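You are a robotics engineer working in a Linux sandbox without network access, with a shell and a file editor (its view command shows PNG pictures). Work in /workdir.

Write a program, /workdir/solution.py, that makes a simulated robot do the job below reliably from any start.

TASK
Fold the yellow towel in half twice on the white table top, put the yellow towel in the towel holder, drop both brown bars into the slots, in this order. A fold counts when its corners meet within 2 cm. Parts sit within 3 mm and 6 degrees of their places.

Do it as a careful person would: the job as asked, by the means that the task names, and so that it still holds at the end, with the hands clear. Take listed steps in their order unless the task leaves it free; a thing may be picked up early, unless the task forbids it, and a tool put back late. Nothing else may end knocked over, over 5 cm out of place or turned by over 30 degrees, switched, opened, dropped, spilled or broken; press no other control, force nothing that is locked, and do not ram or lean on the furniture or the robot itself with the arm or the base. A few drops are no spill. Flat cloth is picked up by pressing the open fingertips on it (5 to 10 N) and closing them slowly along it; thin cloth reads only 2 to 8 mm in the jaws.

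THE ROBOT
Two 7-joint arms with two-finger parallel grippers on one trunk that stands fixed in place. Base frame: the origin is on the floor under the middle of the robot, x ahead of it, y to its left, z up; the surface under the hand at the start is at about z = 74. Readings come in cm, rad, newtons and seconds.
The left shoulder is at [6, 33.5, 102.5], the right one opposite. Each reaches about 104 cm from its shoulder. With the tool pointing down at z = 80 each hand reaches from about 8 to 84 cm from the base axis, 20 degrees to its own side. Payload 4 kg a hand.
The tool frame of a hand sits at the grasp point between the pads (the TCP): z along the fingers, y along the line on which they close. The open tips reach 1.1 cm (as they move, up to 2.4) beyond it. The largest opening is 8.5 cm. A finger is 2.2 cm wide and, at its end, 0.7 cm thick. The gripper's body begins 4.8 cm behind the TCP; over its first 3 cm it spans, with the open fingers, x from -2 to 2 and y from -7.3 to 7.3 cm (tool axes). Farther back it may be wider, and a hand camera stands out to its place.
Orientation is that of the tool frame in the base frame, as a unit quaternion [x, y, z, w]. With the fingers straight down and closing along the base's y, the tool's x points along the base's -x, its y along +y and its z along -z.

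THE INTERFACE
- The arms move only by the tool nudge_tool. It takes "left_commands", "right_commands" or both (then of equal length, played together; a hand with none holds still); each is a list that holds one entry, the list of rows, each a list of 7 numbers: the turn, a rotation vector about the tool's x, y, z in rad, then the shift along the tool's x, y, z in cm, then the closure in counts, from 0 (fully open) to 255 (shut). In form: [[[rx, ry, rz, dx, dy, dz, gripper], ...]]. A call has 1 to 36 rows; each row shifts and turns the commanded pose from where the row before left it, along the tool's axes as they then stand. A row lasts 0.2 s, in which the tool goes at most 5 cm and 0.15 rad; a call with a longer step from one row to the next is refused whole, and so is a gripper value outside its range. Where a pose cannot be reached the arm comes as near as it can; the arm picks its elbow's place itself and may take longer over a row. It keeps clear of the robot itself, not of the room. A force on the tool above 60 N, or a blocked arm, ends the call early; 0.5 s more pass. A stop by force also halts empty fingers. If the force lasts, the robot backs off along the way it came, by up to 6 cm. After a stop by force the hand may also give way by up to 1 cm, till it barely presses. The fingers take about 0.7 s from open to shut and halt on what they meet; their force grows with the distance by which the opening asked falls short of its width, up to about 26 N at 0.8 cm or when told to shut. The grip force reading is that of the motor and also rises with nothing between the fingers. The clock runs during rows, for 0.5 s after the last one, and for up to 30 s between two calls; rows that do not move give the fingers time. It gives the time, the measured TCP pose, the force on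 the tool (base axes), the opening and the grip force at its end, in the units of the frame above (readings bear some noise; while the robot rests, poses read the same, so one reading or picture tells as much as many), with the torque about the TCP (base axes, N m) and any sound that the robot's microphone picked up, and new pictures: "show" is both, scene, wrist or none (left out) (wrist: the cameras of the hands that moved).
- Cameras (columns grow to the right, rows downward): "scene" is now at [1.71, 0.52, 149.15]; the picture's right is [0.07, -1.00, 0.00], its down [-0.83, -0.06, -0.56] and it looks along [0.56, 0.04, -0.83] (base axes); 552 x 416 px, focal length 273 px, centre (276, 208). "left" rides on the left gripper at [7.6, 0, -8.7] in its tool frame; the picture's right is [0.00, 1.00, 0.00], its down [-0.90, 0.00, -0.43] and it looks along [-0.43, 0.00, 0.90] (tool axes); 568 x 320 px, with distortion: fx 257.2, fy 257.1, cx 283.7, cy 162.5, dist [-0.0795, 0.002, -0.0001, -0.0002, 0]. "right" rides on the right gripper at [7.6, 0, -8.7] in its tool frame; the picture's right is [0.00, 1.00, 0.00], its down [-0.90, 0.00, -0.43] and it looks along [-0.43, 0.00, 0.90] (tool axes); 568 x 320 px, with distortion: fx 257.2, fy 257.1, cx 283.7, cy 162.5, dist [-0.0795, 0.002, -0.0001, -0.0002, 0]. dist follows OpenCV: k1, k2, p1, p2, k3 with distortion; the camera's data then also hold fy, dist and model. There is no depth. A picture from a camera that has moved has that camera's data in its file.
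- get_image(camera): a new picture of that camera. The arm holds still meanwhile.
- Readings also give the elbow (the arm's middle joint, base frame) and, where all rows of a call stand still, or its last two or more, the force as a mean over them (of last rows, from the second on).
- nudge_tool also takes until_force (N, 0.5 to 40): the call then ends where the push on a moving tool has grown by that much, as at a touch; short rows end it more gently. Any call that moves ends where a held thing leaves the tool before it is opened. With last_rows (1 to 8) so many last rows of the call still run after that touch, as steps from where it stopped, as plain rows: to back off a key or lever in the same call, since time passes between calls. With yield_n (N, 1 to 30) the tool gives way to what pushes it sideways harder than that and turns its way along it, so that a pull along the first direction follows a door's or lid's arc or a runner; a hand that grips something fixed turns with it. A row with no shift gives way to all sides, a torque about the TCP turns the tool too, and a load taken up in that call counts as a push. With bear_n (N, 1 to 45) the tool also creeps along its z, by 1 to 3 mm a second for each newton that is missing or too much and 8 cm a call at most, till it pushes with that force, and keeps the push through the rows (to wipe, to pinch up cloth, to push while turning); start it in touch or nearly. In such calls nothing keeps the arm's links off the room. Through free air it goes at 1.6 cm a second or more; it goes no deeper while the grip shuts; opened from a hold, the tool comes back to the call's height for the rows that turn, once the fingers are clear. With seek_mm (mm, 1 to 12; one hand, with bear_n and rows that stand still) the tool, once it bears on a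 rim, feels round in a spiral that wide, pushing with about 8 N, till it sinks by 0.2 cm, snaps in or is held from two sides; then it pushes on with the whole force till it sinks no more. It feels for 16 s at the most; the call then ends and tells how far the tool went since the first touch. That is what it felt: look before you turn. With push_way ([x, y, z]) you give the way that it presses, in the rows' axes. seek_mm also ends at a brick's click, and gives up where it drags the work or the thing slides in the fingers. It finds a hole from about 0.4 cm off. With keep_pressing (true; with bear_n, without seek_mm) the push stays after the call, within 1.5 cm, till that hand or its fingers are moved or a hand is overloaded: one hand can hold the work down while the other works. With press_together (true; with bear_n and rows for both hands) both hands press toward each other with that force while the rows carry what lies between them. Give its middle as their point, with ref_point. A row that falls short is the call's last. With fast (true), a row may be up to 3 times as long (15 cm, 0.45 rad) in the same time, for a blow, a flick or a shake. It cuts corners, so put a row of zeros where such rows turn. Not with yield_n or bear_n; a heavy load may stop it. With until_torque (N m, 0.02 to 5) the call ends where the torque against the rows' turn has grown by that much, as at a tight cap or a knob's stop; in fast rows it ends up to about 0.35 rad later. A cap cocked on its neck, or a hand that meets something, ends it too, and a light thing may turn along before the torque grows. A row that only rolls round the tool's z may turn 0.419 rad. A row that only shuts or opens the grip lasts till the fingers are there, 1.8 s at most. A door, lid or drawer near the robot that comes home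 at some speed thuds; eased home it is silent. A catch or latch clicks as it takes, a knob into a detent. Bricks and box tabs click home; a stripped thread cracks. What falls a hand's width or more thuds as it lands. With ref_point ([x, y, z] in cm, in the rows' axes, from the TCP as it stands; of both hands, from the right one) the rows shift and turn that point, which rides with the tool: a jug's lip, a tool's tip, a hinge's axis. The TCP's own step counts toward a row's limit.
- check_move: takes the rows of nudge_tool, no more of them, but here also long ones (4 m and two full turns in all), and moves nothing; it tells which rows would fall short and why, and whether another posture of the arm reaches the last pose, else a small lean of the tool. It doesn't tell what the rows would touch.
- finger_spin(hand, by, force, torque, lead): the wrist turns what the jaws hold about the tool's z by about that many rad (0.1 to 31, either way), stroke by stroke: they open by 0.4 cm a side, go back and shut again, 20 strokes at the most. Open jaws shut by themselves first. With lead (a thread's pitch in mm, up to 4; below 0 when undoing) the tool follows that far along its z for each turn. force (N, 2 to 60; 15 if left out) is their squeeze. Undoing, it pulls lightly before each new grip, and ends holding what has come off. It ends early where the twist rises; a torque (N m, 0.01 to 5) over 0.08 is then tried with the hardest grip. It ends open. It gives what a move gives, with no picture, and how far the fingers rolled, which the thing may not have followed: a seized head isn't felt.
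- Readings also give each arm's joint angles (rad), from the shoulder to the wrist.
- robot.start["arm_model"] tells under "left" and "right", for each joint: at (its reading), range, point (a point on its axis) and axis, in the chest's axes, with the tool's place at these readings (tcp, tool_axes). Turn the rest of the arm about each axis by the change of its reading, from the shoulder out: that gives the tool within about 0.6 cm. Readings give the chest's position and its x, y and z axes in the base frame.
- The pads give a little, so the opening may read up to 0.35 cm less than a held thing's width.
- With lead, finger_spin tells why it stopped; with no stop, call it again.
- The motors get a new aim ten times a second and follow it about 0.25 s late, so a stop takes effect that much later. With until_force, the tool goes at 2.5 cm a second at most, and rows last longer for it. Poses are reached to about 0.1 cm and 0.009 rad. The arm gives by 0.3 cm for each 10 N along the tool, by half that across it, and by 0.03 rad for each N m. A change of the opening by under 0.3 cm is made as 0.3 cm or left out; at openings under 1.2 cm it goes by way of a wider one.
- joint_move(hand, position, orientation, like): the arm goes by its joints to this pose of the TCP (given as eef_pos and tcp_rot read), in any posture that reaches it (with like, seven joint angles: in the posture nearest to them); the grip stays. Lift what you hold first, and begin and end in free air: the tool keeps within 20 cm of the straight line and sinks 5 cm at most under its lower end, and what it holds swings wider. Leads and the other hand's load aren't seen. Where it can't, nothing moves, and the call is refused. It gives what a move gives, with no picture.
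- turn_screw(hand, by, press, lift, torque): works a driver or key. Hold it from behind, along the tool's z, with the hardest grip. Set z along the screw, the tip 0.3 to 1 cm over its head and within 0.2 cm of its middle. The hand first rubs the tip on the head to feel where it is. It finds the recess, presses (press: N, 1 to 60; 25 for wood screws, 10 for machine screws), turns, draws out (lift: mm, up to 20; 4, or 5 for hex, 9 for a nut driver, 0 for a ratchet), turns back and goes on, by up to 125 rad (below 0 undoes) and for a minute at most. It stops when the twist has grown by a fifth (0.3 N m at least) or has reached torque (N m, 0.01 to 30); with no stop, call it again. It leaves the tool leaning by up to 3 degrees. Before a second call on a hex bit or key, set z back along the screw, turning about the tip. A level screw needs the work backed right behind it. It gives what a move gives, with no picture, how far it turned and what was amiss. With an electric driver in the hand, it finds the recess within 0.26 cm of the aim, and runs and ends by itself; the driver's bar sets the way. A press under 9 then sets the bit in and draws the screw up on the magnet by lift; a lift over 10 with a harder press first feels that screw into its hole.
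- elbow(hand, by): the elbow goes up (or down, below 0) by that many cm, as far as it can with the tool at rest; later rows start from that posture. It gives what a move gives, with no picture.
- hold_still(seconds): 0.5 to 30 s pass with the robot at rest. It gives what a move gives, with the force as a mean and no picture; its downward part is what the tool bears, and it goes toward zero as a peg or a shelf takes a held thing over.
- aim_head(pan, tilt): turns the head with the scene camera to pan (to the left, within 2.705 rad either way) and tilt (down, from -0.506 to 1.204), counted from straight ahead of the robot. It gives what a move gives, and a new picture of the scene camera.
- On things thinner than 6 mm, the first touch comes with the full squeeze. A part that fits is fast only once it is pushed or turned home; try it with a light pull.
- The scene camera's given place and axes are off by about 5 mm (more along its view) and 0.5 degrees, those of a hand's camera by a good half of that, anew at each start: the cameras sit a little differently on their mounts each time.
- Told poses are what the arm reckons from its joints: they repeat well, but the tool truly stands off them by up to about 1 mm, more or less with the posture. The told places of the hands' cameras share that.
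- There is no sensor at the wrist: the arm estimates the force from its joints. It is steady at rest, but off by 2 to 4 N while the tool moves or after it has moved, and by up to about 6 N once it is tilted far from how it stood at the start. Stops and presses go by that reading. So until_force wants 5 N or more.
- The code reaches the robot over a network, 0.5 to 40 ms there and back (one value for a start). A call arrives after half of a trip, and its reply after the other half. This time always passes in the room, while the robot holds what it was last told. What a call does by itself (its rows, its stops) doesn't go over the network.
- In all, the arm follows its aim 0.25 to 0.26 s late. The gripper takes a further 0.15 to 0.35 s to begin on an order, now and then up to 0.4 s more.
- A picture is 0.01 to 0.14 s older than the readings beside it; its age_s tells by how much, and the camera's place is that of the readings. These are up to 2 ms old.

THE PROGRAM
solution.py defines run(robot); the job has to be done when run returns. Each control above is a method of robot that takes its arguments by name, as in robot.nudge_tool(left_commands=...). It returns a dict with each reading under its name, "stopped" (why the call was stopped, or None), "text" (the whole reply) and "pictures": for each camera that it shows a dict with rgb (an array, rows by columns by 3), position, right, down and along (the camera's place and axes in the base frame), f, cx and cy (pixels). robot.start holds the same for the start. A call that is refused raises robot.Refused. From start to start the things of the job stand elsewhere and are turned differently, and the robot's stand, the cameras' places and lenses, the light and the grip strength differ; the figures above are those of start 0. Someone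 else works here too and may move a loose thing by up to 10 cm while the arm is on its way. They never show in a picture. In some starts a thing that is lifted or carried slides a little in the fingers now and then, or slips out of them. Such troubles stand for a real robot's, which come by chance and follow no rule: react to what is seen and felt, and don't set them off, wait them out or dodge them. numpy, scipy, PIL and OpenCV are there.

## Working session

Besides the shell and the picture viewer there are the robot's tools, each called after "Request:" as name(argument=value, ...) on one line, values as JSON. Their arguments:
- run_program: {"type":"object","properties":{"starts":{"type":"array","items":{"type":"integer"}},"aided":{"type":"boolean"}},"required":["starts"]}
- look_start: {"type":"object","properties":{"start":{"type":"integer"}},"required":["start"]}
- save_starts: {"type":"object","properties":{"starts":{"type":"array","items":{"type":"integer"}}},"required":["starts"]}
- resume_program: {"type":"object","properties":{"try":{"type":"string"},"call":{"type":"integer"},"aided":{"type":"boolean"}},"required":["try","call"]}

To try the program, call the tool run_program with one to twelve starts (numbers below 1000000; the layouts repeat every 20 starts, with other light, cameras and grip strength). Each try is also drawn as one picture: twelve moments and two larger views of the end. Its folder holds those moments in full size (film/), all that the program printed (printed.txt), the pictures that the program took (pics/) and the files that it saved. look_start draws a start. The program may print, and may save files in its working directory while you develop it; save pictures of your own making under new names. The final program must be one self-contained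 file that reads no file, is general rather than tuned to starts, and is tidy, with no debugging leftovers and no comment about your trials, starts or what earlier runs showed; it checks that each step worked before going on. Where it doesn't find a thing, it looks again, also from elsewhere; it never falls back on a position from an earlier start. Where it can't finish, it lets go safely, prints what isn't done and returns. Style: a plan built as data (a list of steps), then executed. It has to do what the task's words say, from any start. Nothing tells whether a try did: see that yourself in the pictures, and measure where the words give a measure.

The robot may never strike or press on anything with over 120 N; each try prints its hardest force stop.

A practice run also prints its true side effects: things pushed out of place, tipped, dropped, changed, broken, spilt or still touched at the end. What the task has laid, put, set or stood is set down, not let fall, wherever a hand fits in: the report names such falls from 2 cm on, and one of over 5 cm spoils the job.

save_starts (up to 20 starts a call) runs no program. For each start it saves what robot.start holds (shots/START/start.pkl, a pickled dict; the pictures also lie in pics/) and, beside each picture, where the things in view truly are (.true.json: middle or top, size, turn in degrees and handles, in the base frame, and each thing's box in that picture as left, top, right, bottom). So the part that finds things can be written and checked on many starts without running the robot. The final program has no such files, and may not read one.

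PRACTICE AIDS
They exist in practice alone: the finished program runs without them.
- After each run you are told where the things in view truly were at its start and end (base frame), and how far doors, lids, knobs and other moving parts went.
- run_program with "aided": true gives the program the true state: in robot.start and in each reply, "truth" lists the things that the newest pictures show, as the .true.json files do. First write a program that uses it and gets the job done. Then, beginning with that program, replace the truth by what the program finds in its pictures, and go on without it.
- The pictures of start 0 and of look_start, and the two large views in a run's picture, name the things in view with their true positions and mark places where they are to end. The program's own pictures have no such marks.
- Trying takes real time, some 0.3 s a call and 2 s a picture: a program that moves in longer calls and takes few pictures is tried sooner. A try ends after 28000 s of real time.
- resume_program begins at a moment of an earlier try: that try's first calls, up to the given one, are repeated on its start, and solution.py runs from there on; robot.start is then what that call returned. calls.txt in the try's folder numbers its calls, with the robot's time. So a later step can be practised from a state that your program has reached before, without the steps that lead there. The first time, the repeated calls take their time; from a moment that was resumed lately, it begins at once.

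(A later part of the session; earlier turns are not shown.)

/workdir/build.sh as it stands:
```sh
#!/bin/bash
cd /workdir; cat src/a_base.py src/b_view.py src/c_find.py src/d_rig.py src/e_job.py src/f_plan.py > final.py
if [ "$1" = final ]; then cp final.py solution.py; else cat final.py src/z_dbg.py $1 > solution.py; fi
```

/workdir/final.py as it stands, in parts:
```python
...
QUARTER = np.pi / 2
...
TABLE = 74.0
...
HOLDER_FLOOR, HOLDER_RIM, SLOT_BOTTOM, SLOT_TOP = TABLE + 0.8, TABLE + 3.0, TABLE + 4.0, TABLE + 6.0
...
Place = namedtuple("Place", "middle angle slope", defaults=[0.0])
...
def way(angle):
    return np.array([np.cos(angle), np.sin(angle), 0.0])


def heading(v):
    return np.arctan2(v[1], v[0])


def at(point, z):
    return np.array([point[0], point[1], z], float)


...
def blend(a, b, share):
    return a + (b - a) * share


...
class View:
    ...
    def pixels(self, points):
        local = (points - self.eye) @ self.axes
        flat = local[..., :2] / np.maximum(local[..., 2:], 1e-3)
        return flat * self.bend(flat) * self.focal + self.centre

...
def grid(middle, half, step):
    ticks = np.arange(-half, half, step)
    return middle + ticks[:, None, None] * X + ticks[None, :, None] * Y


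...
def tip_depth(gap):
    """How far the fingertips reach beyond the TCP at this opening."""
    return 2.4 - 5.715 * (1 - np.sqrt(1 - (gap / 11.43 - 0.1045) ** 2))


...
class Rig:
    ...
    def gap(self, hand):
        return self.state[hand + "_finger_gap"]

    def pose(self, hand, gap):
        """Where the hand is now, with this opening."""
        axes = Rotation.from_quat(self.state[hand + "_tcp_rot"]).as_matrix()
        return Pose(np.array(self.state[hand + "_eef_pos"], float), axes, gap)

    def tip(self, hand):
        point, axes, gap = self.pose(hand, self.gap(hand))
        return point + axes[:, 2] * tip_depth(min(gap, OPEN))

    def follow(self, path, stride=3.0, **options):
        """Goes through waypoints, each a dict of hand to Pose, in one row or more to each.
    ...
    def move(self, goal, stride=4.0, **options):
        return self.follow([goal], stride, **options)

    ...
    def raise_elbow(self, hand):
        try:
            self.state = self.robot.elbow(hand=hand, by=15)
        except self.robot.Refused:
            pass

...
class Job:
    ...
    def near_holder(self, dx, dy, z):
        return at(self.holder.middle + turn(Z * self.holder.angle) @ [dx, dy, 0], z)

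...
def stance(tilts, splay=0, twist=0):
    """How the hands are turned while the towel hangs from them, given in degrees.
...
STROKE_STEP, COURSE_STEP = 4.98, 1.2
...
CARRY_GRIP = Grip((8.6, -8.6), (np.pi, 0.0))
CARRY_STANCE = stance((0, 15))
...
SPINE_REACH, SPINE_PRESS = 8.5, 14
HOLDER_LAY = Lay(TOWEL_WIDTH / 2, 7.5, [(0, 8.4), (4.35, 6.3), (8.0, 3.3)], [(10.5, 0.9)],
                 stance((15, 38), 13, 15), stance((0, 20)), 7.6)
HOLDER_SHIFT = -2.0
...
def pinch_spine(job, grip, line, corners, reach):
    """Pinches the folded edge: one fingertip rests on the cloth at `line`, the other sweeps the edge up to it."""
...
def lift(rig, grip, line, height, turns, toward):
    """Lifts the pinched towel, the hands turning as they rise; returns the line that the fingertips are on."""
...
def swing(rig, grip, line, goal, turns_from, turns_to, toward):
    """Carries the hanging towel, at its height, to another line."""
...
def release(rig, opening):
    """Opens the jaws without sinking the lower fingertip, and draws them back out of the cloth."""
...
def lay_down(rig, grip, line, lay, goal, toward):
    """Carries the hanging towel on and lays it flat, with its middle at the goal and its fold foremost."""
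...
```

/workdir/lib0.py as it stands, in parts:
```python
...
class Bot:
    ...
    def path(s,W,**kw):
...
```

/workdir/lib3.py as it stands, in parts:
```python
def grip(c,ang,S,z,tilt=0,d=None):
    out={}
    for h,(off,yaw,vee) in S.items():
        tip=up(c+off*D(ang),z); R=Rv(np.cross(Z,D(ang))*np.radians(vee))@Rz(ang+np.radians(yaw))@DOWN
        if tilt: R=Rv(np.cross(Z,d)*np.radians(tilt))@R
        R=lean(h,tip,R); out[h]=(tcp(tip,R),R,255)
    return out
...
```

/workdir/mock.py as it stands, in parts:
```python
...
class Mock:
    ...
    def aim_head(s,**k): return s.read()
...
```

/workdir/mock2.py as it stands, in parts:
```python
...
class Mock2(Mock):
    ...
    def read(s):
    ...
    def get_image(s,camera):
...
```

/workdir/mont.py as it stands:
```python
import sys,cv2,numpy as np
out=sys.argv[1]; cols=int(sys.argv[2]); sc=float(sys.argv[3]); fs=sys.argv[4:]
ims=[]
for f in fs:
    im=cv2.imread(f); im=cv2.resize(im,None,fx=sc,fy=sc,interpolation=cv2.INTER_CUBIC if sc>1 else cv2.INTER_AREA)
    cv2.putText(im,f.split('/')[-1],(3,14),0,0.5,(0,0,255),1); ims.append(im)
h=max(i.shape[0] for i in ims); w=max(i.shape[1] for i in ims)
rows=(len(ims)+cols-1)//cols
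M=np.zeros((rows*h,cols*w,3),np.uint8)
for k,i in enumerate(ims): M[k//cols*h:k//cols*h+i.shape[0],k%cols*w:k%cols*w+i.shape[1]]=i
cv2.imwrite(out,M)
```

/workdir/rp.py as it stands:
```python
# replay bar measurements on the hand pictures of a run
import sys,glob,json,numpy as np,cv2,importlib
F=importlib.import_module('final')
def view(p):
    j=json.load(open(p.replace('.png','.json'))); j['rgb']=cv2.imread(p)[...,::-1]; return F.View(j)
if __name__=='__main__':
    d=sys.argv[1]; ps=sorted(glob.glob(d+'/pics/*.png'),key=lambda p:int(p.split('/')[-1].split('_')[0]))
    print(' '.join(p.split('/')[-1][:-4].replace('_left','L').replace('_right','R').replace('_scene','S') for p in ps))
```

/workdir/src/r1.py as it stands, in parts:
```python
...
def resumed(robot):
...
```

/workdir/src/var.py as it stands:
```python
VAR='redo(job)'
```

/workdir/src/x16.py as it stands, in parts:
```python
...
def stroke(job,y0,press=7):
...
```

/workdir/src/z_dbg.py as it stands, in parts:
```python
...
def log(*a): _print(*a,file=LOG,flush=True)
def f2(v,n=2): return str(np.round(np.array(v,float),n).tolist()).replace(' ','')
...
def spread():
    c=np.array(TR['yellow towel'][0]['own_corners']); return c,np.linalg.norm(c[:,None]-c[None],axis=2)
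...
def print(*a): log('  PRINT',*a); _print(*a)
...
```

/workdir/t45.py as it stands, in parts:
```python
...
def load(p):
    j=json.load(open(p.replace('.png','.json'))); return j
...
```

View /workdir/v/a.png

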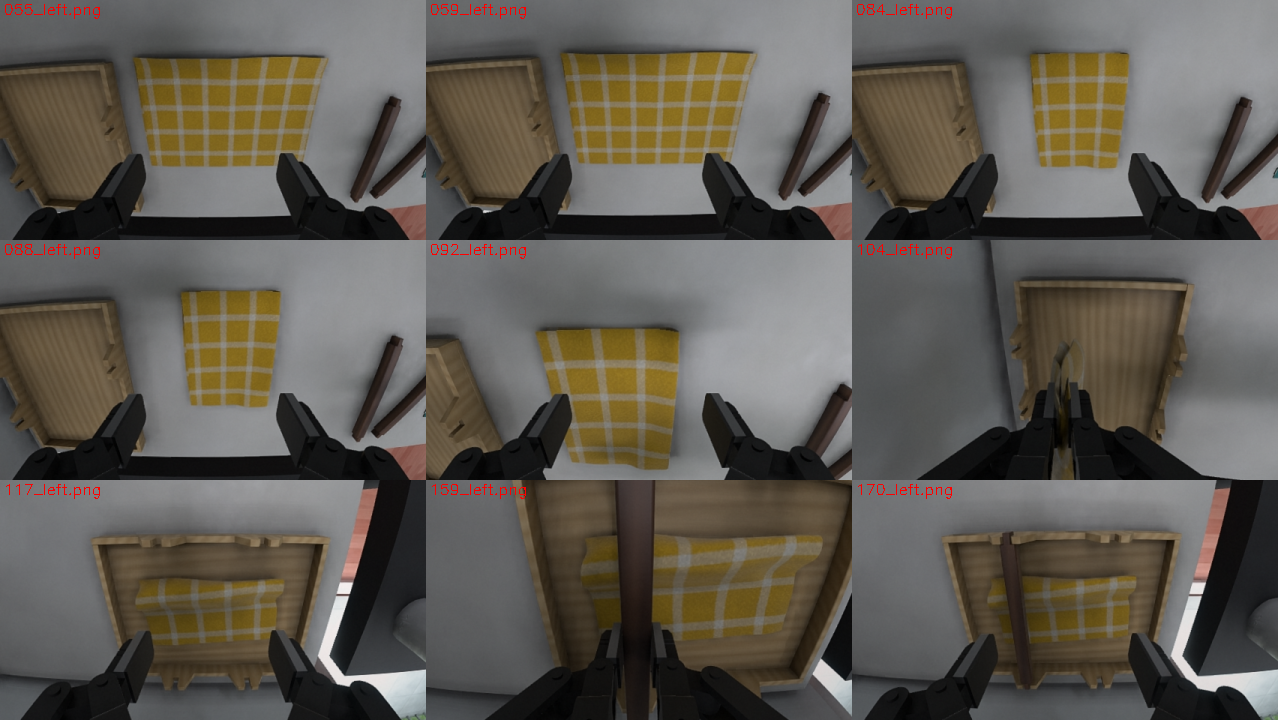

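```bash
cd /workdir; cat mkres3.py v5.sh src/x31.py src/z_dbg.py last.sh src/x30.py sum2.sh
```

```text
# mkres3.py run_start:call ... (unaided runs) -> header; job knowledge recomputed from the run's pictures
import sys,pickle,json,glob,numpy as np,cv2
import final as F
def load(f):
    p=json.load(open(f[:-4]+'.json')); p['rgb']=cv2.imread(f)[...,::-1]; return p
def knowledge(d):
    fs=sorted(glob.glob(d+'/pics/*.png')); left=[f for f in fs if 'left' in f and '000_' not in f]
    g=F.spot_holder(F.View(load([f for f in fs if 'scene' in f][1])),(50,25),25) or F.spot_holder(F.View(load(left[0])),(50,30),25)
    g=F.measure_holder(F.View(load(left[0])),g)
    return F.fit_holder([F.View(load(f)) for f in left[1:5]],g,calibrate=True)
if __name__=='__main__':
    S=pickle.load(open('shots/0/start.pkl','rb')); T={}
    for a in sys.argv[1:]:
        name,n=a.split(':'); r,s=name.split('_'); d=f'runs/{r}_start{s}'; pl,m=knowledge(d)
        t=float(open(d+'/calls.txt').read().split('\n')[int(n)-1].split()[1])
        T[a]=(t,m.round(5).tolist(),pl.middle[:2].round(2).tolist(),round(float(np.degrees(pl.angle)),2))
    print('ARM=%r\nCHEST=%r\nSTATES=%r'%(S['arm_model'],S['chest position'],T))
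    print('''def resumed(robot):
    global SPY
    robot.start.setdefault('arm_model',ARM); robot.start.setdefault('chest position',CHEST)
    SPY=Spy(robot); job=Job(SPY)
    name=min(STATES,key=lambda k:abs(STATES[k][0]-robot.start['t'])); _,m,h,a=STATES[name]
    job.rig.mounts['left']=np.array(m); job.holder=Place(at(h,TABLE),np.radians(a))
    job.towel=job.bench=at(job.holder.middle+[np.clip(50-h[0],-1.5,7),-30.5,0],TABLE); log(name); return job,name
''')
#!/bin/bash
cd /workdir; python3 -c "import sys;print('VAR=%r'%sys.argv[1])" "$1" > src/var.py; ./build.sh "src/r1.py src/var.py src/x31.py"; python3 -c "import ast;ast.parse(open('solution.py').read())"
def peek(rig,w,cam='right'):
    rig.robot.get_image(camera=cam); c,d=spread(); t=rig.tip('right'); return c-t,d.max()
OLD=[(0,7.9),(4,6.9),(7.9,3.2),(8.2,3.2)]
SH=[(0,7.2),(6,5.6),(8.2,3.2)]
def land(job,name,R=OLD,L=None,splay=(0,0),tilts=(15,38),last=(0,20),step=0.9,yaw=0,back=0,side=[(0,0),(9,0)]):
    rig=job.rig; L=L or R; a=job.holder.angle; toward=way(a-QUARTER); start=job.near_holder(0,8.5+back,HOLDER_FLOOR)
    def row(run,up=0,taut=None):
        sh=max(run,0)/(10.5+back); taut=1-sh**2 if taut is None else taut; P={}
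        g=Grip((8.6,-8.6),(np.pi,np.radians(yaw)*taut))
        for h,C in (('left',L),('right',R)):
            z=HOLDER_FLOOR+np.interp(run,*np.transpose(C))+up
            P[h]=g.poses(Place(start+toward*run+way(a)*np.interp(run,*np.transpose(side)),a),z,0,blend(np.array(tilts),np.array(last),sh**2),toward,splays=np.multiply(splay,taut))[h]
        return P
    rig.move(row(0,6),2.0); rig.move(row(0,0.8),2.5); h,_=peek(rig,'')
    end=R[-1][0]
    rig.follow([row(r) for r in np.unique(np.r_[np.linspace(0,end,int(end/step)+1),[p[0] for p in R+L]].round(2))])
    e,m=peek(rig,'')
    log('%-8s'%name,'hang y',f2(h[[0,3,2,1],1],1),'x1 %.1f z'%(h[1,0]-h[0,0]),f2(h[[0,2,1],2],1),' end',f2((e[[3,2,1]]-e[0])[:,:2],1),'M %.1f'%m,'***'*int(m>1.8))
    rig.move(row(end-4,9),2.0)
def run(robot):
    job,name=resumed(robot); exec(VAR,globals(),dict(job=job))
    robot.aim_head(pan=2.0,tilt=-0.4)
def dash(job,name,C,splay=(0,0),tilts=(15,38),last=(0,20),yaw=0,back=0,fast=False,wait=2,tail=0.4):
    rig=job.rig; a=job.holder.angle; toward=way(a-QUARTER); start=job.near_holder(0,8.5+back,HOLDER_FLOOR)
    def row(run,z,dx=0,taut=1):
        g=Grip((8.6,-8.6),(np.pi,np.radians(yaw)*taut))
        return g.poses(Place(start+toward*run+way(a)*dx,a),HOLDER_FLOOR+z,0,blend(np.array(last),np.array(tilts),taut),toward,splays=np.multiply(splay,taut))
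    r0,z0,*x0=C[0]
    rig.move(row(r0,z0+5,*x0),2.0); rig.move(row(r0,z0,*x0),2.0); rig.state=rig.robot.hold_still(seconds=0.5); h,_=peek(rig,'')
    rows=[row(*c) for c in C[1:]+[C[-1]]]
    rig.state=rig.robot.nudge_tool(**{hd+'_commands':[rig.commands(hd,rows)] for hd in HANDS},**({'fast':True} if fast else {}))
    t=rig.state['t']; e,m=peek(rig,'')
    log('%-8s'%name,'hang y',f2(h[[0,3,2,1],1],1),'x1 %.1f z'%(h[1,0]-h[0,0]),f2(h[[0,2,1],2],1),' end',f2(e[0,1:],1),f2((e[[3,2,1]]-e[0])[:,:2],1),'M %.1f'%m,'***'*int(m>1.8))
    rig.move(row(C[-1][0]-4,12),2.0)

# ---- debug wrapper
import pickle, sys, traceback
LOG=open('log.txt','w'); HIST=[]; TR={}; NP=[0]; TAG=['']
def log(*a): _print(*a,file=LOG,flush=True)
def f2(v,n=2): return str(np.round(np.array(v,float),n).tolist()).replace(' ','')
class Spy:
    def __init__(s,r): s.r=r; s.start=r.start; s.Refused=r.Refused; s.n=0; s.note(r.start)
    def note(s,r):
        if r.get('pictures') and r.get('truth'):
            seen={}
            for t in r['truth']:
                if 'centre' in t: seen.setdefault(t['name'],{})[tuple(t['centre'])]=t
            TR.update({k:list(v.values()) for k,v in seen.items()})
    def __getattr__(s,name):
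        def call(**k):
            r=getattr(s.r,name)(**k); s.n+=1; s.note(r)
            HIST.append(dict(n=s.n,tag=TAG[0],name=name,kw={a:b for a,b in k.items()},r={a:b for a,b in r.items() if a!='pictures'},pic={c:{a:b for a,b in p.items() if a!='rgb'} for c,p in (r.get('pictures') or {}).items()}))
            if r.get('stopped'): log('   #%d STOP'%s.n,r['stopped'][:110])
            for l in r.get('text','').split('\n'):
                if 'out of reach' in l: log('   #%d'%s.n,l[:150])
            return r
        return call
def wrap(name,after):
    f=globals()[name]
    def g(*a,**k):
        r=f(*a,**k)
        try: after(r,*a,**k)
        except Exception as e: log('   dbg error',name,repr(e))
        return r
    globals()[name]=g
def spread():
    c=np.array(TR['yellow towel'][0]['own_corners']); return c,np.linalg.norm(c[:,None]-c[None],axis=2)
def _towel(r,job,*a):
    c,d=spread(); o=np.array(TR['yellow towel'][0]['corners'])
    log(' #%d towel'%SPY.n,'sides',f2(side_lengths(r),1),'mid-err',f2((r.mean(0)-o.mean(0))[:2],1),'own',f2(c[[3,2,1]]-c[0],1),'F1 %.1f %.1f M %.1f'%(d[0,3],d[1,2],d.max()),'top',TR['yellow towel'][0]['top_z'])
def _holder(r,job,*a):
    t=TR['towel holder'][0]; r=job.holder
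    log(' #%d holder'%SPY.n,f2((r.middle-t['centre'])[:2]),'%.2f'%np.degrees(r.angle),t['yaw'],f2(t['centre'][:2],1))
def _bar(r,job,hand,g):
    b,rolled=r; t=min(TR['holder bar'],key=lambda t:apart(t['centre'],b.middle))
    log(' #%d bar'%SPY.n,hand,f2(np.array(t['centre'])-at(job.holder.middle,0),1),'err',f2(b.middle+Z-t['centre']),'%.1f'%((np.degrees(b.angle)-t['yaw']+90)%180-90),'slope %.0f'%np.degrees(b.slope),'tilt',t['tilt'],'ROLLED'*int(rolled))
def _cloth(r,rig,*a):
    rig.robot.get_image(camera='right'); log('   #%d gaps'%SPY.n,rig.gap('left'),rig.gap('right'),rig.state['left_grasp_force'],rig.state['right_grasp_force'])
def _stowed(r,job):
    c,d=spread(); log(' #%d stowed'%SPY.n,r,'M %.1f'%d.max(),'mid',f2((np.array(TR['yellow towel'][0]['centre'])-TR['towel holder'][0]['centre'])[:2],1),'top',TR['yellow towel'][0]['top_z'])
def _hang(r,rig,*a):
    rig.robot.get_image(camera='right'); c,d=spread(); log('   #%d hang'%SPY.n,f2(c[[3,2,1]]-c[0],1),'gaps',rig.gap('left'),rig.gap('right'),rig.state['left_grasp_force'],rig.state['right_grasp_force'])
wrap('lift',_hang)
wrap('measure_towel',_towel); wrap('look_at_holder',_holder); wrap('line_up',_holder); wrap('locate_bar',_bar); wrap('finish_pinch',_cloth); wrap('stowed',_stowed)
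PLAN=[s._replace(check=stowed) if s.name.startswith('put') else s for s in PLAN]
_run=run; _attempt=attempt
def attempt(job,step):
    TAG[0]=step.name; log('#%d t=%.0f'%(SPY.n,job.rig.state['t']),step.name); ok=_attempt(job,step)
    if step.action is survey and ok: m=job.rig.mounts['left']; log('  mount',f2(np.degrees(m[:3])),f2(m[3:])); _holder(0,job)
    pickle.dump(HIST,open('hist.pkl','wb')); return ok
_print=print
def print(*a): log('  PRINT',*a); _print(*a)
def run(robot):
    global SPY
    SPY=Spy(robot)
    try: _run(SPY)
    except Exception: log(traceback.format_exc()); raise
    finally:
        pickle.dump(HIST,open('hist.pkl','wb'))
        away(robot)
def away(robot):
    try:
        r=Rig(robot); r.state=robot.hold_still(seconds=0.5); r.seat('right',np.array([30,-65.,100]),-QUARTER); r.seat('right',np.array([3,-78.,92]),-QUARTER)
        robot.get_image(camera='right'); robot.aim_head(pan=2.0,tilt=-0.4)
    except Exception as e: log('end',e)
#!/bin/bash
cd /workdir; for d in $(ls -d runs/* | tail -$1); do echo $d; cat $d/log.txt; done
PLAN=PLAN[:4]
_release=release
def release(rig,opening):
    if TAG[0].startswith('put'):
        rig.robot.get_image(camera='right'); c,d=spread(); log('   #%d end'%SPY.n,f2(c[[3,2,1]]-c[0],1))
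    _release(rig,opening)
_follow=Rig.follow
def follow(self,path,stride=3.0,**o):
    q=stride==STROKE_STEP and len(path)>1
    if q:
        self.robot.get_image(camera='right'); c,d=spread(); h=c-self.tip('right'); t=self.state['t']
    r=_follow(self,path,stride,**o)
    if q: log('   #%d stroke'%SPY.n,'y',f2(h[[0,3,2,1],1],1),'z',f2(h[[0,3,2,1],2],1),'rows',len(HIST[-1]['kw']['left_commands'][0]),'%.1f'%(self.state['t']-t))
    return r
Rig.follow=follow
def _fin(r,job):
    c,d=spread(); log('  final',f2(c[[3,2,1]]-c[0],1))
wrap('stowed',_fin)
PLAN=[s._replace(check=stowed) if s.name.startswith('put') else s for s in PLAN]
def away(robot):
    robot.aim_head(pan=2.0,tilt=-0.4)
#!/bin/bash
cd /workdir; for d in runs/$1_*; do echo -n "${d##*start} "; grep -E "towel sides|stroke|stowed|final|PRINT.*:|reach" $d/log.txt | grep -v "row 1$" | awk '/towel sides/{n++; if(n==1||n==3||n==5)next}1' | sed -E 's/.*F1 (.*) M (29|30).*/F1 \1/; s/.*own (\[\[.*\]\]).*(M [0-9.]+).*/T \1 \2/; s/.*stroke y (.*) z .*,(.*)\] rows.*/| y\1 z\2/; s/.*final (\[\[.*\]\]).*/F \1/; s/.*stowed (\w+) (M [0-9.]+) (mid [^ ]+).*/\1 \2 \3/; s/,-?0\.[0-9]\]([],])/]\1/g' | tr '\n' ' '; echo; done
```

```bash
cd /workdir; cp final.py final_v5a.py; python3 mkres3.py 141_304:87 > src/r1.py; cat > src/x33.py <<'E'
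def peek(rig,w):
    rig.robot.get_image(camera='right'); c,d=spread(); t=rig.tip('right')
    log('%-8s'%w,'tipR',f2(t,1),'c0-tip',f2(c[0]-t,1),f2(c[[3,2,1]]-c[0],1),'M %.1f'%d.max(),'gaps',rig.gap('left'),rig.gap('right'),'mid',TR['yellow towel'][0]['centre'],'top',TR['yellow towel'][0]['top_z'])
def run(robot):
    job,name=resumed(robot); rig=job.rig; lay=HOLDER_LAY; grip=CARRY_GRIP
    goal,toward=job.near_holder(0, HOLDER_SHIFT, HOLDER_FLOOR), way(job.holder.angle - QUARTER)
    landed, end = lay.stroke[-1][0], lay.course[-1][0]
    start = Place(goal + toward * (lay.hang - lay.length / 2 - end), heading(toward) + QUARTER)
    def poses(run, height):
        turns = blend(lay.first, lay.last, max(0, (run - landed) / (end - landed)) ** 2)
        return grip.poses(Place(start.middle + toward * run, start.angle), goal[2] + height, 0.0, turns, toward)
    peek(rig,'hang'); rig.robot.get_image(camera='scene')
    rig.follow([poses(*point) for point in lay.stroke], STROKE_STEP); peek(rig,'stroke'); rig.robot.get_image(camera='scene')
    rig.follow([poses(*point) for point in lay.course], COURSE_STEP); peek(rig,'course')
    release(rig, lay.release); peek(rig,'release')
    robot.aim_head(pan=2.0,tilt=-0.4)
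E
./build.sh "src/r1.py src/x33.py"
```

```text
(no output)
```

Request:
resume_program(try="141_start304", call=87, aided=true)

```text
start 304: the program ran to its end; ended at 181 s after 11 calls; force stops 0; side effects: none; picture: runs/142_start304/film.png
truly, at the start (base frame, cm): yellow towel middle [45.0, -6.5, 74.1], its own corners [[59.6, 14.3, 74.1], [30.4, 14.3, 74.1], [30.4, -27.1, 74.1], [59.7, -27.4, 74.1]], 99% lying open; white table top top [58.5, -26.5, 74.0], turned 90.0 degrees; towel holder top [44.0, 30.5, 74.8], turned 90.0 degrees; holder bar middle [41.3, -28.9, 75.0], turned 180.0 degrees; holder bar middle [40.6, -39.2, 75.0], turned 151.0 degrees; towel holder middle [44.0, 30.5, 77.0], turned -90.0 degrees; teal mailer left inner wall middle [38.5, -48.8, 74.1], turned to 0.0 degrees (shut 90.0, open 0.0); teal mailer left wall top middle [38.5, -51.7, 74.1], turned to 0.0 degrees (shut 90.0, open 0.0); teal mailer left back ear middle [46.4, -55.4, 74.1], turned to 0.0 degrees (shut 90.0, open 0.0); teal mailer left outer wall middle [38.5, -54.7, 74.1], turned to -0.0 degrees (shut 90.0, open 0.0); teal mailer left lid wing middle [54.6, -56.6, 74.1], turned to 0.0 degrees (shut 90.0, open 0.0)
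truly, at the end (base frame, cm): yellow towel middle [44.1, 29.8, 75.7], its own corners [[33.4, 35.0, 75.3], [35.4, 33.4, 74.9], [33.8, 34.8, 74.9], [33.7, 35.0, 75.2]], 20% lying open; white table top top [58.5, -26.5, 74.0], turned 90.0 degrees; towel holder top [44.0, 30.5, 74.8], turned 90.0 degrees; holder bar middle [41.3, -28.9, 75.0], turned 180.0 degrees; holder bar middle [40.6, -39.2, 75.0], turned 151.0 degrees; towel holder middle [44.0, 30.5, 77.0], turned -90.0 degrees
truly, parts that move: teal mailer left inner wall turns from 90 (shut) to 0 (open) degrees: 0 at the start, 0 to 0 on the way, 0 at the end; teal mailer left wall top turns from 90 (shut) to 0 (open) degrees: 0 at the start, 0 to 0 on the way, 0 at the end; teal mailer left back ear turns from 90 (shut) to 0 (open) degrees: 0 at the start, 0 to 0 on the way, 0 at the end; teal mailer left outer wall turns from 90 (shut) to 0 (open) degrees: -0 at the start, -0 to -0 on the way, -0 at the end; teal mailer left lid wing turns from 90 (shut) to 0 (open) degrees: 0 at the start, 0 to 0 on the way, 0 at the end; teal mailer left front ear turns from 90 (shut) to 0 (open) degrees: -0 at the start, -0 to -0 on the way, -0 at the end; teal mailer front wall turns from 90 (shut) to 0 (open) degrees: 0 at the start, 0 to 0 on the way, 0 at the end; teal mailer back wall turns from 90 (shut) to 0 (open) degrees: -0 at the start, -0 to -0 on the way, -0 at the end
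```

```bash
cd /workdir; ./last.sh 1; ls runs/142*/pics | grep png | tr '\n' ' '
```

```text
runs/142_start304
141_304:87
hang     tipR [35.3,39.2,83.1] c0-tip [-2.1,1.2,-4.7] [[0.4,-0.4,-0.7],[0.4,-0.8,-0.8],[0.5,-2.2,-1.1]] M 2.5 gaps 0.61 0.7 mid [44.0, 39.3, 82.0] top 87.2
stroke   tipR [35.3,31.1,78.1] c0-tip [-1.7,5.7,-1.8] [[0.3,0.2,-0.1],[0.4,-0.2,-0.6],[1.1,-2.3,-1.4]] M 2.9 gaps 0.61 0.7 mid [44.1, 32.3, 77.6] top 82.1
course   tipR [35.4,28.7,75.7] c0-tip [-1.9,6.1,-0.3] [[0.2,-0.1,-0.2],[0.3,-0.3,-0.5],[1.9,-1.7,-0.5]] M 2.6 gaps 0.61 0.7 mid [44.1, 30.3, 76.2] top 80.1
release  tipR [35.3,26.6,87.6] c0-tip [-1.9,8.4,-12.3] [[0.3,0.0,-0.1],[0.4,-0.2,-0.4],[2.0,-1.6,-0.4]] M 2.6 gaps 7.65 7.62 mid [44.1, 29.8, 75.7] top 77.9
109_right.png 110_scene.png 112_right.png 113_scene.png 115_right.png 118_right.png 119_scene.png 
```

```bash
cd /workdir; for d in runs/135_*; do echo -n "${d##*start} "; grep -E "stroke|final" $d/log.txt | tail -2 | sed 's/rows.*//; s/#[0-9]*//' | tr -s ' ' | tr '\n' ' '; echo; done; cd runs/142_start304/pics; python3 - <<'E'
import cv2,numpy as np
a=cv2.imread('109_right.png'); b=cv2.imread('110_scene.png'); c=cv2.imread('112_right.png'); d=cv2.imread('115_right.png')
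b=cv2.resize(b[130:290,90:374],(568,320),interpolation=cv2.INTER_CUBIC)
cv2.imwrite('/workdir/v/a.png',np.clip(np.vstack([np.hstack([a,b]),np.hstack([c,d])])*1.5,0,255).astype(np.uint8))
E
```

```text
260  stroke y [1.4,1.3,0.9,0.5] z [-5.4,-7.2,-7.3,-7.6]   final [[1.1,1.4,-0.1],[1.3,1.4,-0.3],[1.0,1.2,-0.4]] 
261  stroke y [1.8,1.5,0.9,-1.1] z [-5.8,-6.3,-6.4,-7.2]   final [[0.3,-0.2,-0.1],[0.4,-0.3,-0.4],[0.0,-0.4,-0.5]] 
262  stroke y [1.6,1.2,0.8,0.4] z [-6.0,-6.5,-6.6,-7.4]   final [[0.3,-0.1,-0.2],[0.4,-0.2,-0.3],[0.3,0.0,-0.5]] 
263  stroke y [2.2,1.4,1.3,1.0] z [-5.9,-6.3,-6.6,-6.9]   final [[0.4,-0.1,-0.2],[0.5,-0.3,-0.4],[0.7,-1.0,-0.5]] 
264  stroke y [0.9,0.6,0.2,-0.5] z [-6.0,-6.4,-6.5,-7.5]   final [[0.4,0.0,-0.1],[0.3,-0.2,-0.2],[0.4,-0.3,-0.4]] 
265  stroke y [1.2,1.0,0.6,0.4] z [-6.1,-6.7,-6.7,-7.4]   final [[0.3,-0.1,-0.2],[0.3,-0.3,-0.3],[0.3,-0.2,-0.5]] 
268  stroke y [0.8,0.8,0.5,0.0] z [-5.5,-6.6,-6.9,-7.3]   final [[0.8,0.3,-0.2],[0.9,0.1,-0.4],[0.6,-0.3,-0.5]] 
269  stroke y [1.8,1.3,0.7,-0.5] z [-6.1,-6.4,-6.4,-7.4]   final [[-0.1,-0.2,-0.1],[-0.5,-0.4,-0.3],[-0.7,-0.6,-0.4]] 
270  stroke y [3.9,3.7,1.0,0.8] z [-4.0,-3.8,-5.6,-5.9]   final [[0.3,0.0,-0.2],[-0.3,-0.4,-0.3],[-0.4,-0.7,-0.4]] 
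276  stroke y [1.5,1.3,0.6,0.3] z [-5.9,-6.3,-6.5,-7.2]   final [[0.3,-0.2,-0.2],[0.2,-0.3,-0.3],[0.0,-0.3,-0.5]] 
277  stroke y [1.5,1.3,0.9,0.9] z [-6.2,-6.7,-6.6,-7.1]   final [[0.3,-0.2,-0.2],[-0.3,-0.7,-0.3],[-0.2,-1.4,-0.5]] 
278  stroke y [1.3,-4.2,-10.8,-1.0] z [-13.0,-14.7,-14.0,-13.5]  
```

View /workdir/v/a.png

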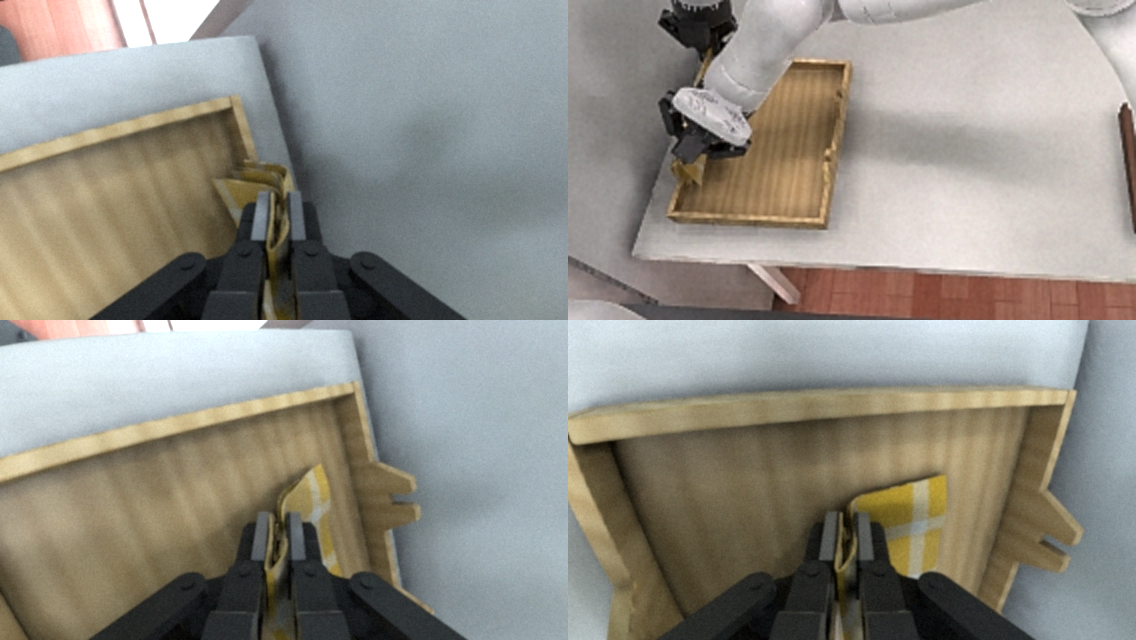

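```bash
cd /workdir; python3 mkres3.py 141_304:76 > src/r1.py; cat > src/x34.py <<'E'
def resting(rig,h):
    p,A,_=rig.pose(h,None); g=rig.gap(h); j=A[:,1]*np.sign(A[1,1])
    return p+A[:,2]*tip_depth(min(g,8.5))+j*g/2
def peek(rig,w):
    rig.robot.get_image(camera='right'); c,d=spread(); t=resting(rig,'right')
    log('%-8s'%w,'rest',f2(t,1),f2(resting(rig,'left'),1),'c0-tip',f2(c[0]-t,1),f2(c[[3,2,1]]-c[0],1),'M %.1f'%d.max(),'gaps',rig.gap('left'),rig.gap('right'),'top',TR['yellow towel'][0]['top_z'])
def run(robot):
    global hover
    job,name=resumed(robot); rig=job.rig; grip=CARRY_GRIP
    a,b=resting(rig,'left'),resting(rig,'right'); line=Place(at((a+b)/2,TABLE),heading(a-b)); angle=line.angle
    peek(rig,'start'); hover=lambda *a:None
    pinch_spine(job,grip,line,None,SPINE_REACH); peek(rig,'pinched')
    line = lift(rig, grip, Place(line.middle - way(angle + QUARTER) * 0.5, angle), 18.8, CARRY_STANCE, -Y); peek(rig,'lifted')
    halfway = Place(blend(line.middle, job.holder.middle, 0.6), job.holder.angle)
    line = swing(rig, grip, line, halfway, CARRY_STANCE, HOLDER_LAY.first, -Y); peek(rig,'half')
    rig.raise_elbow("left"); line = swing(rig, grip, line, job.holder, HOLDER_LAY.first, HOLDER_LAY.first, -Y); peek(rig,'over')
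    lay_down(rig, grip, line, HOLDER_LAY, job.near_holder(0, HOLDER_SHIFT, HOLDER_FLOOR), way(job.holder.angle - QUARTER)); peek(rig,'laid')
    pickle.dump(HIST,open('hist.pkl','wb'))
    robot.aim_head(pan=2.0,tilt=-0.4)
E
./build.sh "src/r1.py src/x34.py"
```

```text
(no output)
```

Request:
resume_program(try="141_start304", call=76, aided=true)

```text
start 304: the program ran to its end; ended at 181 s after 23 calls; force stops 0; side effects: none; picture: runs/143_start304/film.png
truly, at the start (base frame, cm): yellow towel middle [45.0, -6.5, 74.1], its own corners [[59.6, 14.3, 74.1], [30.4, 14.3, 74.1], [30.4, -27.1, 74.1], [59.7, -27.4, 74.1]], 99% lying open; white table top top [58.5, -26.5, 74.0], turned 90.0 degrees; towel holder top [44.0, 30.5, 74.8], turned 90.0 degrees; holder bar middle [41.3, -28.9, 75.0], turned 180.0 degrees; holder bar middle [40.6, -39.2, 75.0], turned 151.0 degrees; towel holder middle [44.0, 30.5, 77.0], turned -90.0 degrees; teal mailer left inner wall middle [38.5, -48.8, 74.1], turned to 0.0 degrees (shut 90.0, open 0.0); teal mailer left wall top middle [38.5, -51.7, 74.1], turned to 0.0 degrees (shut 90.0, open 0.0); teal mailer left back ear middle [46.4, -55.4, 74.1], turned to 0.0 degrees (shut 90.0, open 0.0); teal mailer left outer wall middle [38.5, -54.7, 74.1], turned to -0.0 degrees (shut 90.0, open 0.0); teal mailer left lid wing middle [54.6, -56.6, 74.1], turned to 0.0 degrees (shut 90.0, open 0.0)
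truly, at the end (base frame, cm): yellow towel middle [44.1, 29.6, 75.7], its own corners [[33.5, 35.1, 75.3], [33.8, 34.5, 74.9], [34.0, 34.8, 75.0], [33.8, 34.9, 75.2]], 21% lying open; white table top top [58.5, -26.5, 74.0], turned 90.0 degrees; towel holder top [44.0, 30.5, 74.8], turned 90.0 degrees; holder bar middle [41.3, -28.9, 75.0], turned 180.0 degrees; holder bar middle [40.6, -39.2, 75.0], turned 151.0 degrees; towel holder middle [44.0, 30.5, 77.0], turned -90.0 degrees
truly, parts that move: teal mailer left inner wall turns from 90 (shut) to 0 (open) degrees: 0 at the start, 0 to 0 on the way, 0 at the end; teal mailer left wall top turns from 90 (shut) to 0 (open) degrees: 0 at the start, 0 to 0 on the way, 0 at the end; teal mailer left back ear turns from 90 (shut) to 0 (open) degrees: 0 at the start, 0 to 0 on the way, 0 at the end; teal mailer left outer wall turns from 90 (shut) to 0 (open) degrees: -0 at the start, -0 to -0 on the way, -0 at the end; teal mailer left lid wing turns from 90 (shut) to 0 (open) degrees: 0 at the start, 0 to 0 on the way, 0 at the end; teal mailer left front ear turns from 90 (shut) to 0 (open) degrees: -0 at the start, -0 to -0 on the way, -0 at the end; teal mailer front wall turns from 90 (shut) to 0 (open) degrees: 0 at the start, 0 to 0 on the way, 0 at the end; teal mailer back wall turns from 90 (shut) to 0 (open) degrees: -0 at the start, -0 to -0 on the way, -0 at the end
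```

```bash
cd /workdir; ./last.sh 1
```

```text
runs/143_start304
141_304:76
start    rest [40.9,1.6,75.2] [58.0,1.6,75.3] c0-tip [-1.6,6.2,-0.6] [[0.4,0.1,-0.2],[0.7,-0.1,-0.4],[0.2,-0.8,-0.5]] M 1.0 gaps 8.51 8.51 top 75.5
   #6 gaps 0.9 0.83 17.3 21.6
pinched  rest [41.1,1.6,74.4] [58.3,1.2,74.3] c0-tip [-1.7,5.8,0.1] [[0.3,-0.4,-0.1],[0.7,-0.6,-0.3],[0.2,-1.3,-0.4]] M 1.4 gaps 0.9 0.83 top 78.8
   #9 hang [[0.3,-0.1,-0.2],[0.7,-0.4,-0.3],[0.6,-0.7,-0.1]] gaps 0.67 0.77 12.7 19.7
lifted   rest [40.7,1.6,92.4] [58.0,1.8,92.1] c0-tip [-1.9,-0.3,-6.0] [[0.3,-0.1,-0.2],[0.7,-0.4,-0.3],[0.6,-0.7,-0.1]] M 0.9 gaps 0.67 0.77 top 96.6
half     rest [37.7,19.1,93.2] [54.7,19.1,93.0] c0-tip [-2.2,0.1,-5.2] [[0.5,-0.2,-0.9],[0.7,-0.5,-0.9],[0.4,-0.9,-1.1]] M 1.5 gaps 0.67 0.77 top 97.0
   #13 left hand out of reach, approached as far as the arm can: row 1
over     rest [35.5,31.0,93.3] [52.6,31.0,93.1] c0-tip [-2.1,0.0,-5.2] [[0.5,-0.2,-0.9],[0.7,-0.5,-0.9],[0.4,-1.0,-1.1]] M 1.5 gaps 0.67 0.77 top 97.2
laid     rest [35.4,30.3,88.8] [52.6,32.4,86.7] c0-tip [-1.9,4.8,-13.5] [[0.3,-0.2,-0.1],[0.5,-0.3,-0.3],[0.3,-0.6,-0.4]] M 0.8 gaps 7.62 7.62 top 78.5
```

```bash
cd /workdir; for d in $(ls -d runs/* | awk -F/ '{n=substr($2,1,3)+0; if(n>=112&&n<=140)print}'); do if grep -q "hang y" $d/log.txt 2>/dev/null; then echo "$d $(head -1 $d/log.txt) :: $(grep 'hang y' $d/log.txt | sed -E 's/ *hang y.* M /=/; s/ //g' | tr '\n' ' ')"; fi; done | cut -c1-420; for r in 113 116 118 120 122; do grep -h "^VAR=" runs/${r}_*/solution.py | head -1 | cut -c1-500; done
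```

```text
runs/125_start237 111_237:81 :: old=2.8*** shallow=1.5 zip=2.0*** zip30=1.9*** old2=3.6*** 
runs/126_start238 111_238:81 :: old=2.5*** shallow=2.5*** zip=2.8*** zip30=2.8*** old2=3.1*** 
runs/127_start237 111_237:81 :: diag=1.7 yaw-25=1.4 both=1.4 yaw+25=1.6 spl8=1.5 spl15=1.2 
runs/128_start238 111_238:81 :: diag=2.3*** yaw-25=1.9*** both=1.9*** yaw+25=2.5*** spl8=1.3 spl15=1.2 
runs/129_start241 124_241:91 :: y20s8D=6.3*** y20s15D=6.2*** y20s8=4.4*** s8D=4.2*** old=3.3*** s15D=3.4*** s15=3.2*** 
runs/130_start244 124_244:87 :: y20s8D=0.6 y20s15D=3.1*** y20s8=3.3*** s8D=3.2*** old=3.5*** s15D=3.3*** s15=3.2*** 
runs/131_start241 124_241:91 :: fast1=0.8 fast2=0.7 norm=0.8 
runs/132_start238 111_238:81 :: fast1=2.2*** fast2=2.9*** norm=3.0*** 
runs/133_start241 124_241:91 :: s15=0.9 s12y15=0.9 s15y15F=0.8 y25=0.9 
runs/134_start238 111_238:81 :: s15=1.7 s12y15=1.4 s15y15F=1.3 y25=2.0*** 
VAR='pass'
VAR='HOLDER_LAY=HOLDER_LAY._replace(course=[(0,7.0),(0.9,6.1),(5,5.3),(7.9,3.2),(8.2,3.2),(10.5,0.9)])'
VAR='pass'
VAR='CUTS=[5,8,11,14,17]'
```

```bash
cd /workdir; python3 - <<'E'
import json,cv2,numpy as np
from rp import *
t=json.load(open('start0/pics/000_scene.true.json')) if __import__('os').path.exists('start0/pics/000_scene.true.json') else None
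import glob
f=glob.glob('shots/0/pics/*scene*.true.json')[0]; t=json.load(open(f))
for x in (t if isinstance(t,list) else t.get('things',[])):
    if 'table' in x['name'] or 'towel holder' in x['name']: print({k:v for k,v in x.items() if k!='box'})
v=view('runs/142_start304/pics/109_right.png'); w=view('runs/141_start304/pics/104_left.png')
ims=[]
for V in (v,w):
    P=F.grid(np.array([44,42,74.]),22,0.1)[::-1,::-1]
    uv=V.pixels(P).astype(np.float32); im=cv2.remap(np.ascontiguousarray(V.picture['rgb'][...,::-1]),uv[...,0],uv[...,1],cv2.INTER_LINEAR)
    for y in range(25,64,5): cv2.putText(im,str(y),(int((64-y)*10)-8,15),0,0.4,(0,0,255)); cv2.line(im,(int((64-y)*10),18),(int((64-y)*10),30),(0,0,255))
    ims.append(np.clip(im*1.5,0,255).astype(np.uint8))
cv2.imwrite('v/a.png',np.hstack(ims))
E
```

```text
{'name': 'white table top', 'top': [73.5, -21.5, 74.0], 'size': [146.0, 68.0], 'yaw': 90.0}
{'name': 'towel holder', 'top': [59.0, 35.5, 74.8], 'size': [21.2, 28.2], 'yaw': 90.0}
{'name': 'towel holder', 'centre': [59.0, 35.5, 77.0], 'size': [23.6, 30.6, 6.0], 'yaw': -90.0, 'tilt': 0, 'foot_top_z': [74.0, 80.0]}
```

View /workdir/v/a.png

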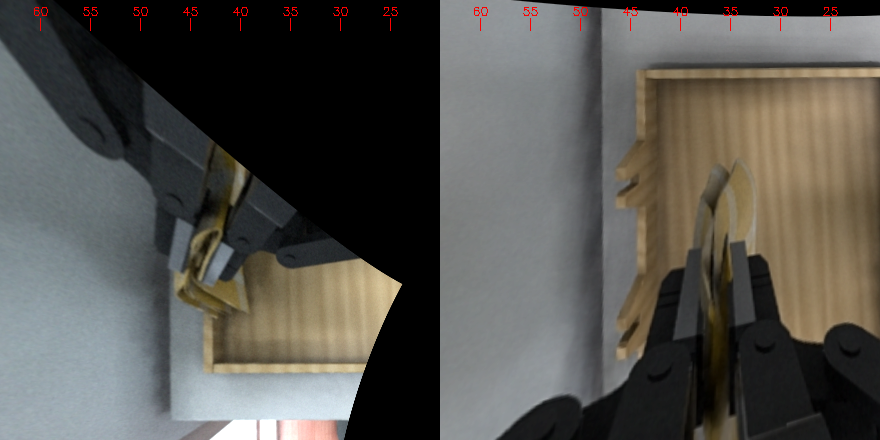

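```bash
cd /workdir; cat > mkres4.py <<'E'
import sys,pickle,glob,numpy as np
import final as F, mkres3
S=pickle.load(open('shots/0/start.pkl','rb')); T={}
import subprocess
print(subprocess.run(['python3','mkres3.py']+sys.argv[1:],capture_output=True,text=True).stdout)
E
rm mkres4.py; python3 mkres3.py 141_304:85 111_238:81 124_241:91 124_244:87 111_237:81 > src/r1.py; grep STATES= src/r1.py | cut -c1-700; cat > src/x35.py <<'E'
def peek(rig):
    rig.robot.get_image(camera='right'); c,d=spread(); return c,d.max(),rig.tip('right')
def trial(job,name,lay,final=False,slow=1.2,quick=4.98,shift=HOLDER_SHIFT,pics=False):
    rig=job.rig; grip=CARRY_GRIP
    goal,toward=job.near_holder(0, shift, HOLDER_FLOOR), way(job.holder.angle - QUARTER)
    landed, end = lay.stroke[-1][0], lay.course[-1][0]
    start = Place(goal + toward * (lay.hang - lay.length / 2 - end), heading(toward) + QUARTER)
    def poses(run, height):
        turns = blend(lay.first, lay.last, max(0, (run - landed) / (end - landed)) ** 2)
        return grip.poses(Place(start.middle + toward * run, start.angle), goal[2] + height, 0.0, turns, toward)
    rig.move(poses(end-8.5,15),2.0); rig.move(poses(0,14),1.5)
    rig.follow([poses(*lay.stroke[0])] * 3, 2.0); c,m,t=peek(rig); h=c-t
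    if pics: rig.robot.get_image(camera='left')
    rig.follow([poses(*point) for point in lay.stroke], quick)
    if pics: rig.robot.get_image(camera='left'); rig.robot.get_image(camera='right')
    rig.follow([poses(*point) for point in lay.course], slow)
    if final: release(rig,lay.release)
    e,m,t=peek(rig); H=np.array(TR['towel holder'][0]['centre'])-job.holder.middle
    log('%-7s'%name,'hang y',f2(h[[0,2,1],1],1),'z',f2(h[[0,1],2],1),'end',f2(e[0,:2]-job.holder.middle[:2],1),f2((e[[3,2,1]]-e[0])[:,:2],1),'H',f2(H[:2],1),'M %.1f'%m,'***'*int(m>1.8))
    if not final: rig.move(poses(end-4,9),2.0)
WIPE=HOLDER_LAY._replace(stroke=[(0,7.4),(4.2,6.8),(8.4,4.2)],course=[(12.7,3.2),(15.2,0.9)],first=stance((25,38),13,15))
def run(robot):
    job,name=resumed(robot); exec(VAR,globals(),dict(job=job))
    robot.aim_head(pan=2.0,tilt=-0.4)
E
cat > v7.sh <<'E'
#!/bin/bash
cd /workdir; python3 -c "import sys;print('VAR=%r'%sys.argv[1])" "$1" > src/var.py; ./build.sh "src/r1.py src/var.py src/x35.py"; python3 -c "import ast;ast.parse(open('solution.py').read())"
E
chmod +x v7.sh; ./v7.sh "trial(job,'wipeS',WIPE,quick=1.2,pics=True); trial(job,'now',HOLDER_LAY); trial(job,'wipeQ',WIPE); trial(job,'now',HOLDER_LAY); trial(job,'wipeM',WIPE,quick=2.5)"
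```

```text
STATES={'141_304:85': (166.0, [0.00182, -0.00013, 0.00923, 0.15238, -0.03331, -0.08826], [43.94, 30.61], -0.2), '111_238:81': (181.6, [-0.00949, 0.00771, -0.00213, -0.09787, 0.21635, 0.45365], [39.03, 40.56], 0.05), '124_241:91': (179.5, [0.00386, 0.00336, 0.00098, 0.09627, -0.0782, -0.32816], [38.88, 30.64], 0.06), '124_244:87': (168.8, [-0.00095, 0.0051, 0.0031, 0.19344, 0.0246, 0.01622], [43.99, 30.43], -0.07), '111_237:81': (178.3, [0.00256, 0.00551, -0.00253, -0.01809, 0.17845, 0.10521], [44.02, 35.67], 0.11)}
```

Request:
resume_program(try="141_start304", call=85, aided=true)

```text
start 304: the program ran to its end; ended at 219 s after 44 calls; force stops 0; side effects: yellow towel is still touched; picture: runs/144_start304/film.png
truly, at the start (base frame, cm): yellow towel middle [45.0, -6.5, 74.1], its own corners [[59.6, 14.3, 74.1], [30.4, 14.3, 74.1], [30.4, -27.1, 74.1], [59.7, -27.4, 74.1]], 99% lying open; white table top top [58.5, -26.5, 74.0], turned 90.0 degrees; towel holder top [44.0, 30.5, 74.8], turned 90.0 degrees; holder bar middle [41.3, -28.9, 75.0], turned 180.0 degrees; holder bar middle [40.6, -39.2, 75.0], turned 151.0 degrees; towel holder middle [44.0, 30.5, 77.0], turned -90.0 degrees; teal mailer left inner wall middle [38.5, -48.8, 74.1], turned to 0.0 degrees (shut 90.0, open 0.0); teal mailer left wall top middle [38.5, -51.7, 74.1], turned to 0.0 degrees (shut 90.0, open 0.0); teal mailer left back ear middle [46.4, -55.4, 74.1], turned to 0.0 degrees (shut 90.0, open 0.0); teal mailer left outer wall middle [38.5, -54.7, 74.1], turned to -0.0 degrees (shut 90.0, open 0.0); teal mailer left lid wing middle [54.6, -56.6, 74.1], turned to 0.0 degrees (shut 90.0, open 0.0)
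truly, at the end (base frame, cm): yellow towel middle [44.0, 32.9, 82.5], its own corners [[33.1, 34.5, 78.8], [33.9, 31.8, 77.7], [33.4, 33.8, 78.1], [33.5, 34.0, 78.2]], 9% lying open; towel holder middle [44.0, 30.5, 77.0], turned -90.0 degrees
truly, parts that move: teal mailer left inner wall turns from 90 (shut) to 0 (open) degrees: 0 at the start, 0 to 0 on the way, 0 at the end; teal mailer left wall top turns from 90 (shut) to 0 (open) degrees: 0 at the start, 0 to 0 on the way, 0 at the end; teal mailer left back ear turns from 90 (shut) to 0 (open) degrees: 0 at the start, 0 to 0 on the way, 0 at the end; teal mailer left outer wall turns from 90 (shut) to 0 (open) degrees: -0 at the start, -0 to -0 on the way, -0 at the end; teal mailer left lid wing turns from 90 (shut) to 0 (open) degrees: 0 at the start, 0 to 0 on the way, 0 at the end
```

```bash
cd /workdir; ./last.sh 1; ls runs/144*/pics | grep png | tr '\n' ' '
```

```text
runs/144_start304
141_304:85
wipeS   hang y [1.3,0.5,-0.8] z [-4.8,-5.9] end [-10.5,4.2] [[0.3,0.0],[0.3,-0.3],[0.3,-0.3]] H [0.1,-0.1] M 0.7 
now     hang y [1.4,0.8,-0.7] z [-4.8,-6.0] end [-10.5,4.1] [[0.3,0.0],[0.4,-0.2],[0.7,-0.3]] H [0.1,-0.1] M 0.9 
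wipeQ   hang y [1.8,1.3,-0.7] z [-4.8,-5.9] end [-10.5,4.1] [[0.3,0.0],[0.3,-0.2],[0.6,-0.2]] H [0.1,-0.1] M 0.8 
now     hang y [1.5,0.9,-1.2] z [-4.8,-5.8] end [-10.5,4.0] [[0.4,0.0],[0.4,-0.1],[0.7,-0.1]] H [0.1,-0.1] M 0.9 
wipeM   hang y [1.9,1.3,0.5] z [-4.8,-6.1] end [-10.5,4.2] [[0.4,-0.1],[0.4,-0.2],[0.6,-0.2]] H [0.1,-0.1] M 0.8 
107_left.png 112_right.png 113_left.png 115_left.png 116_right.png 118_right.png 124_right.png 127_right.png 133_right.png 136_right.png 142_right.png 145_right.png 151_right.png 154_right.png 156_scene.png 
```

```bash
cd /workdir; ./v7.sh "
for i in range(2):
    trial(job,'wipeS',WIPE,quick=1.2); trial(job,'now',HOLDER_LAY); trial(job,'wipeQ',WIPE); trial(job,'wipeM',WIPE,quick=2.5)
"; cd runs/144_start304/pics;  python3 ../../../mont.py /workdir/v/a.png 2 0.9 112_right.png 113_left.png 116_right.png 115_left.png
```

```text
(no output)
```

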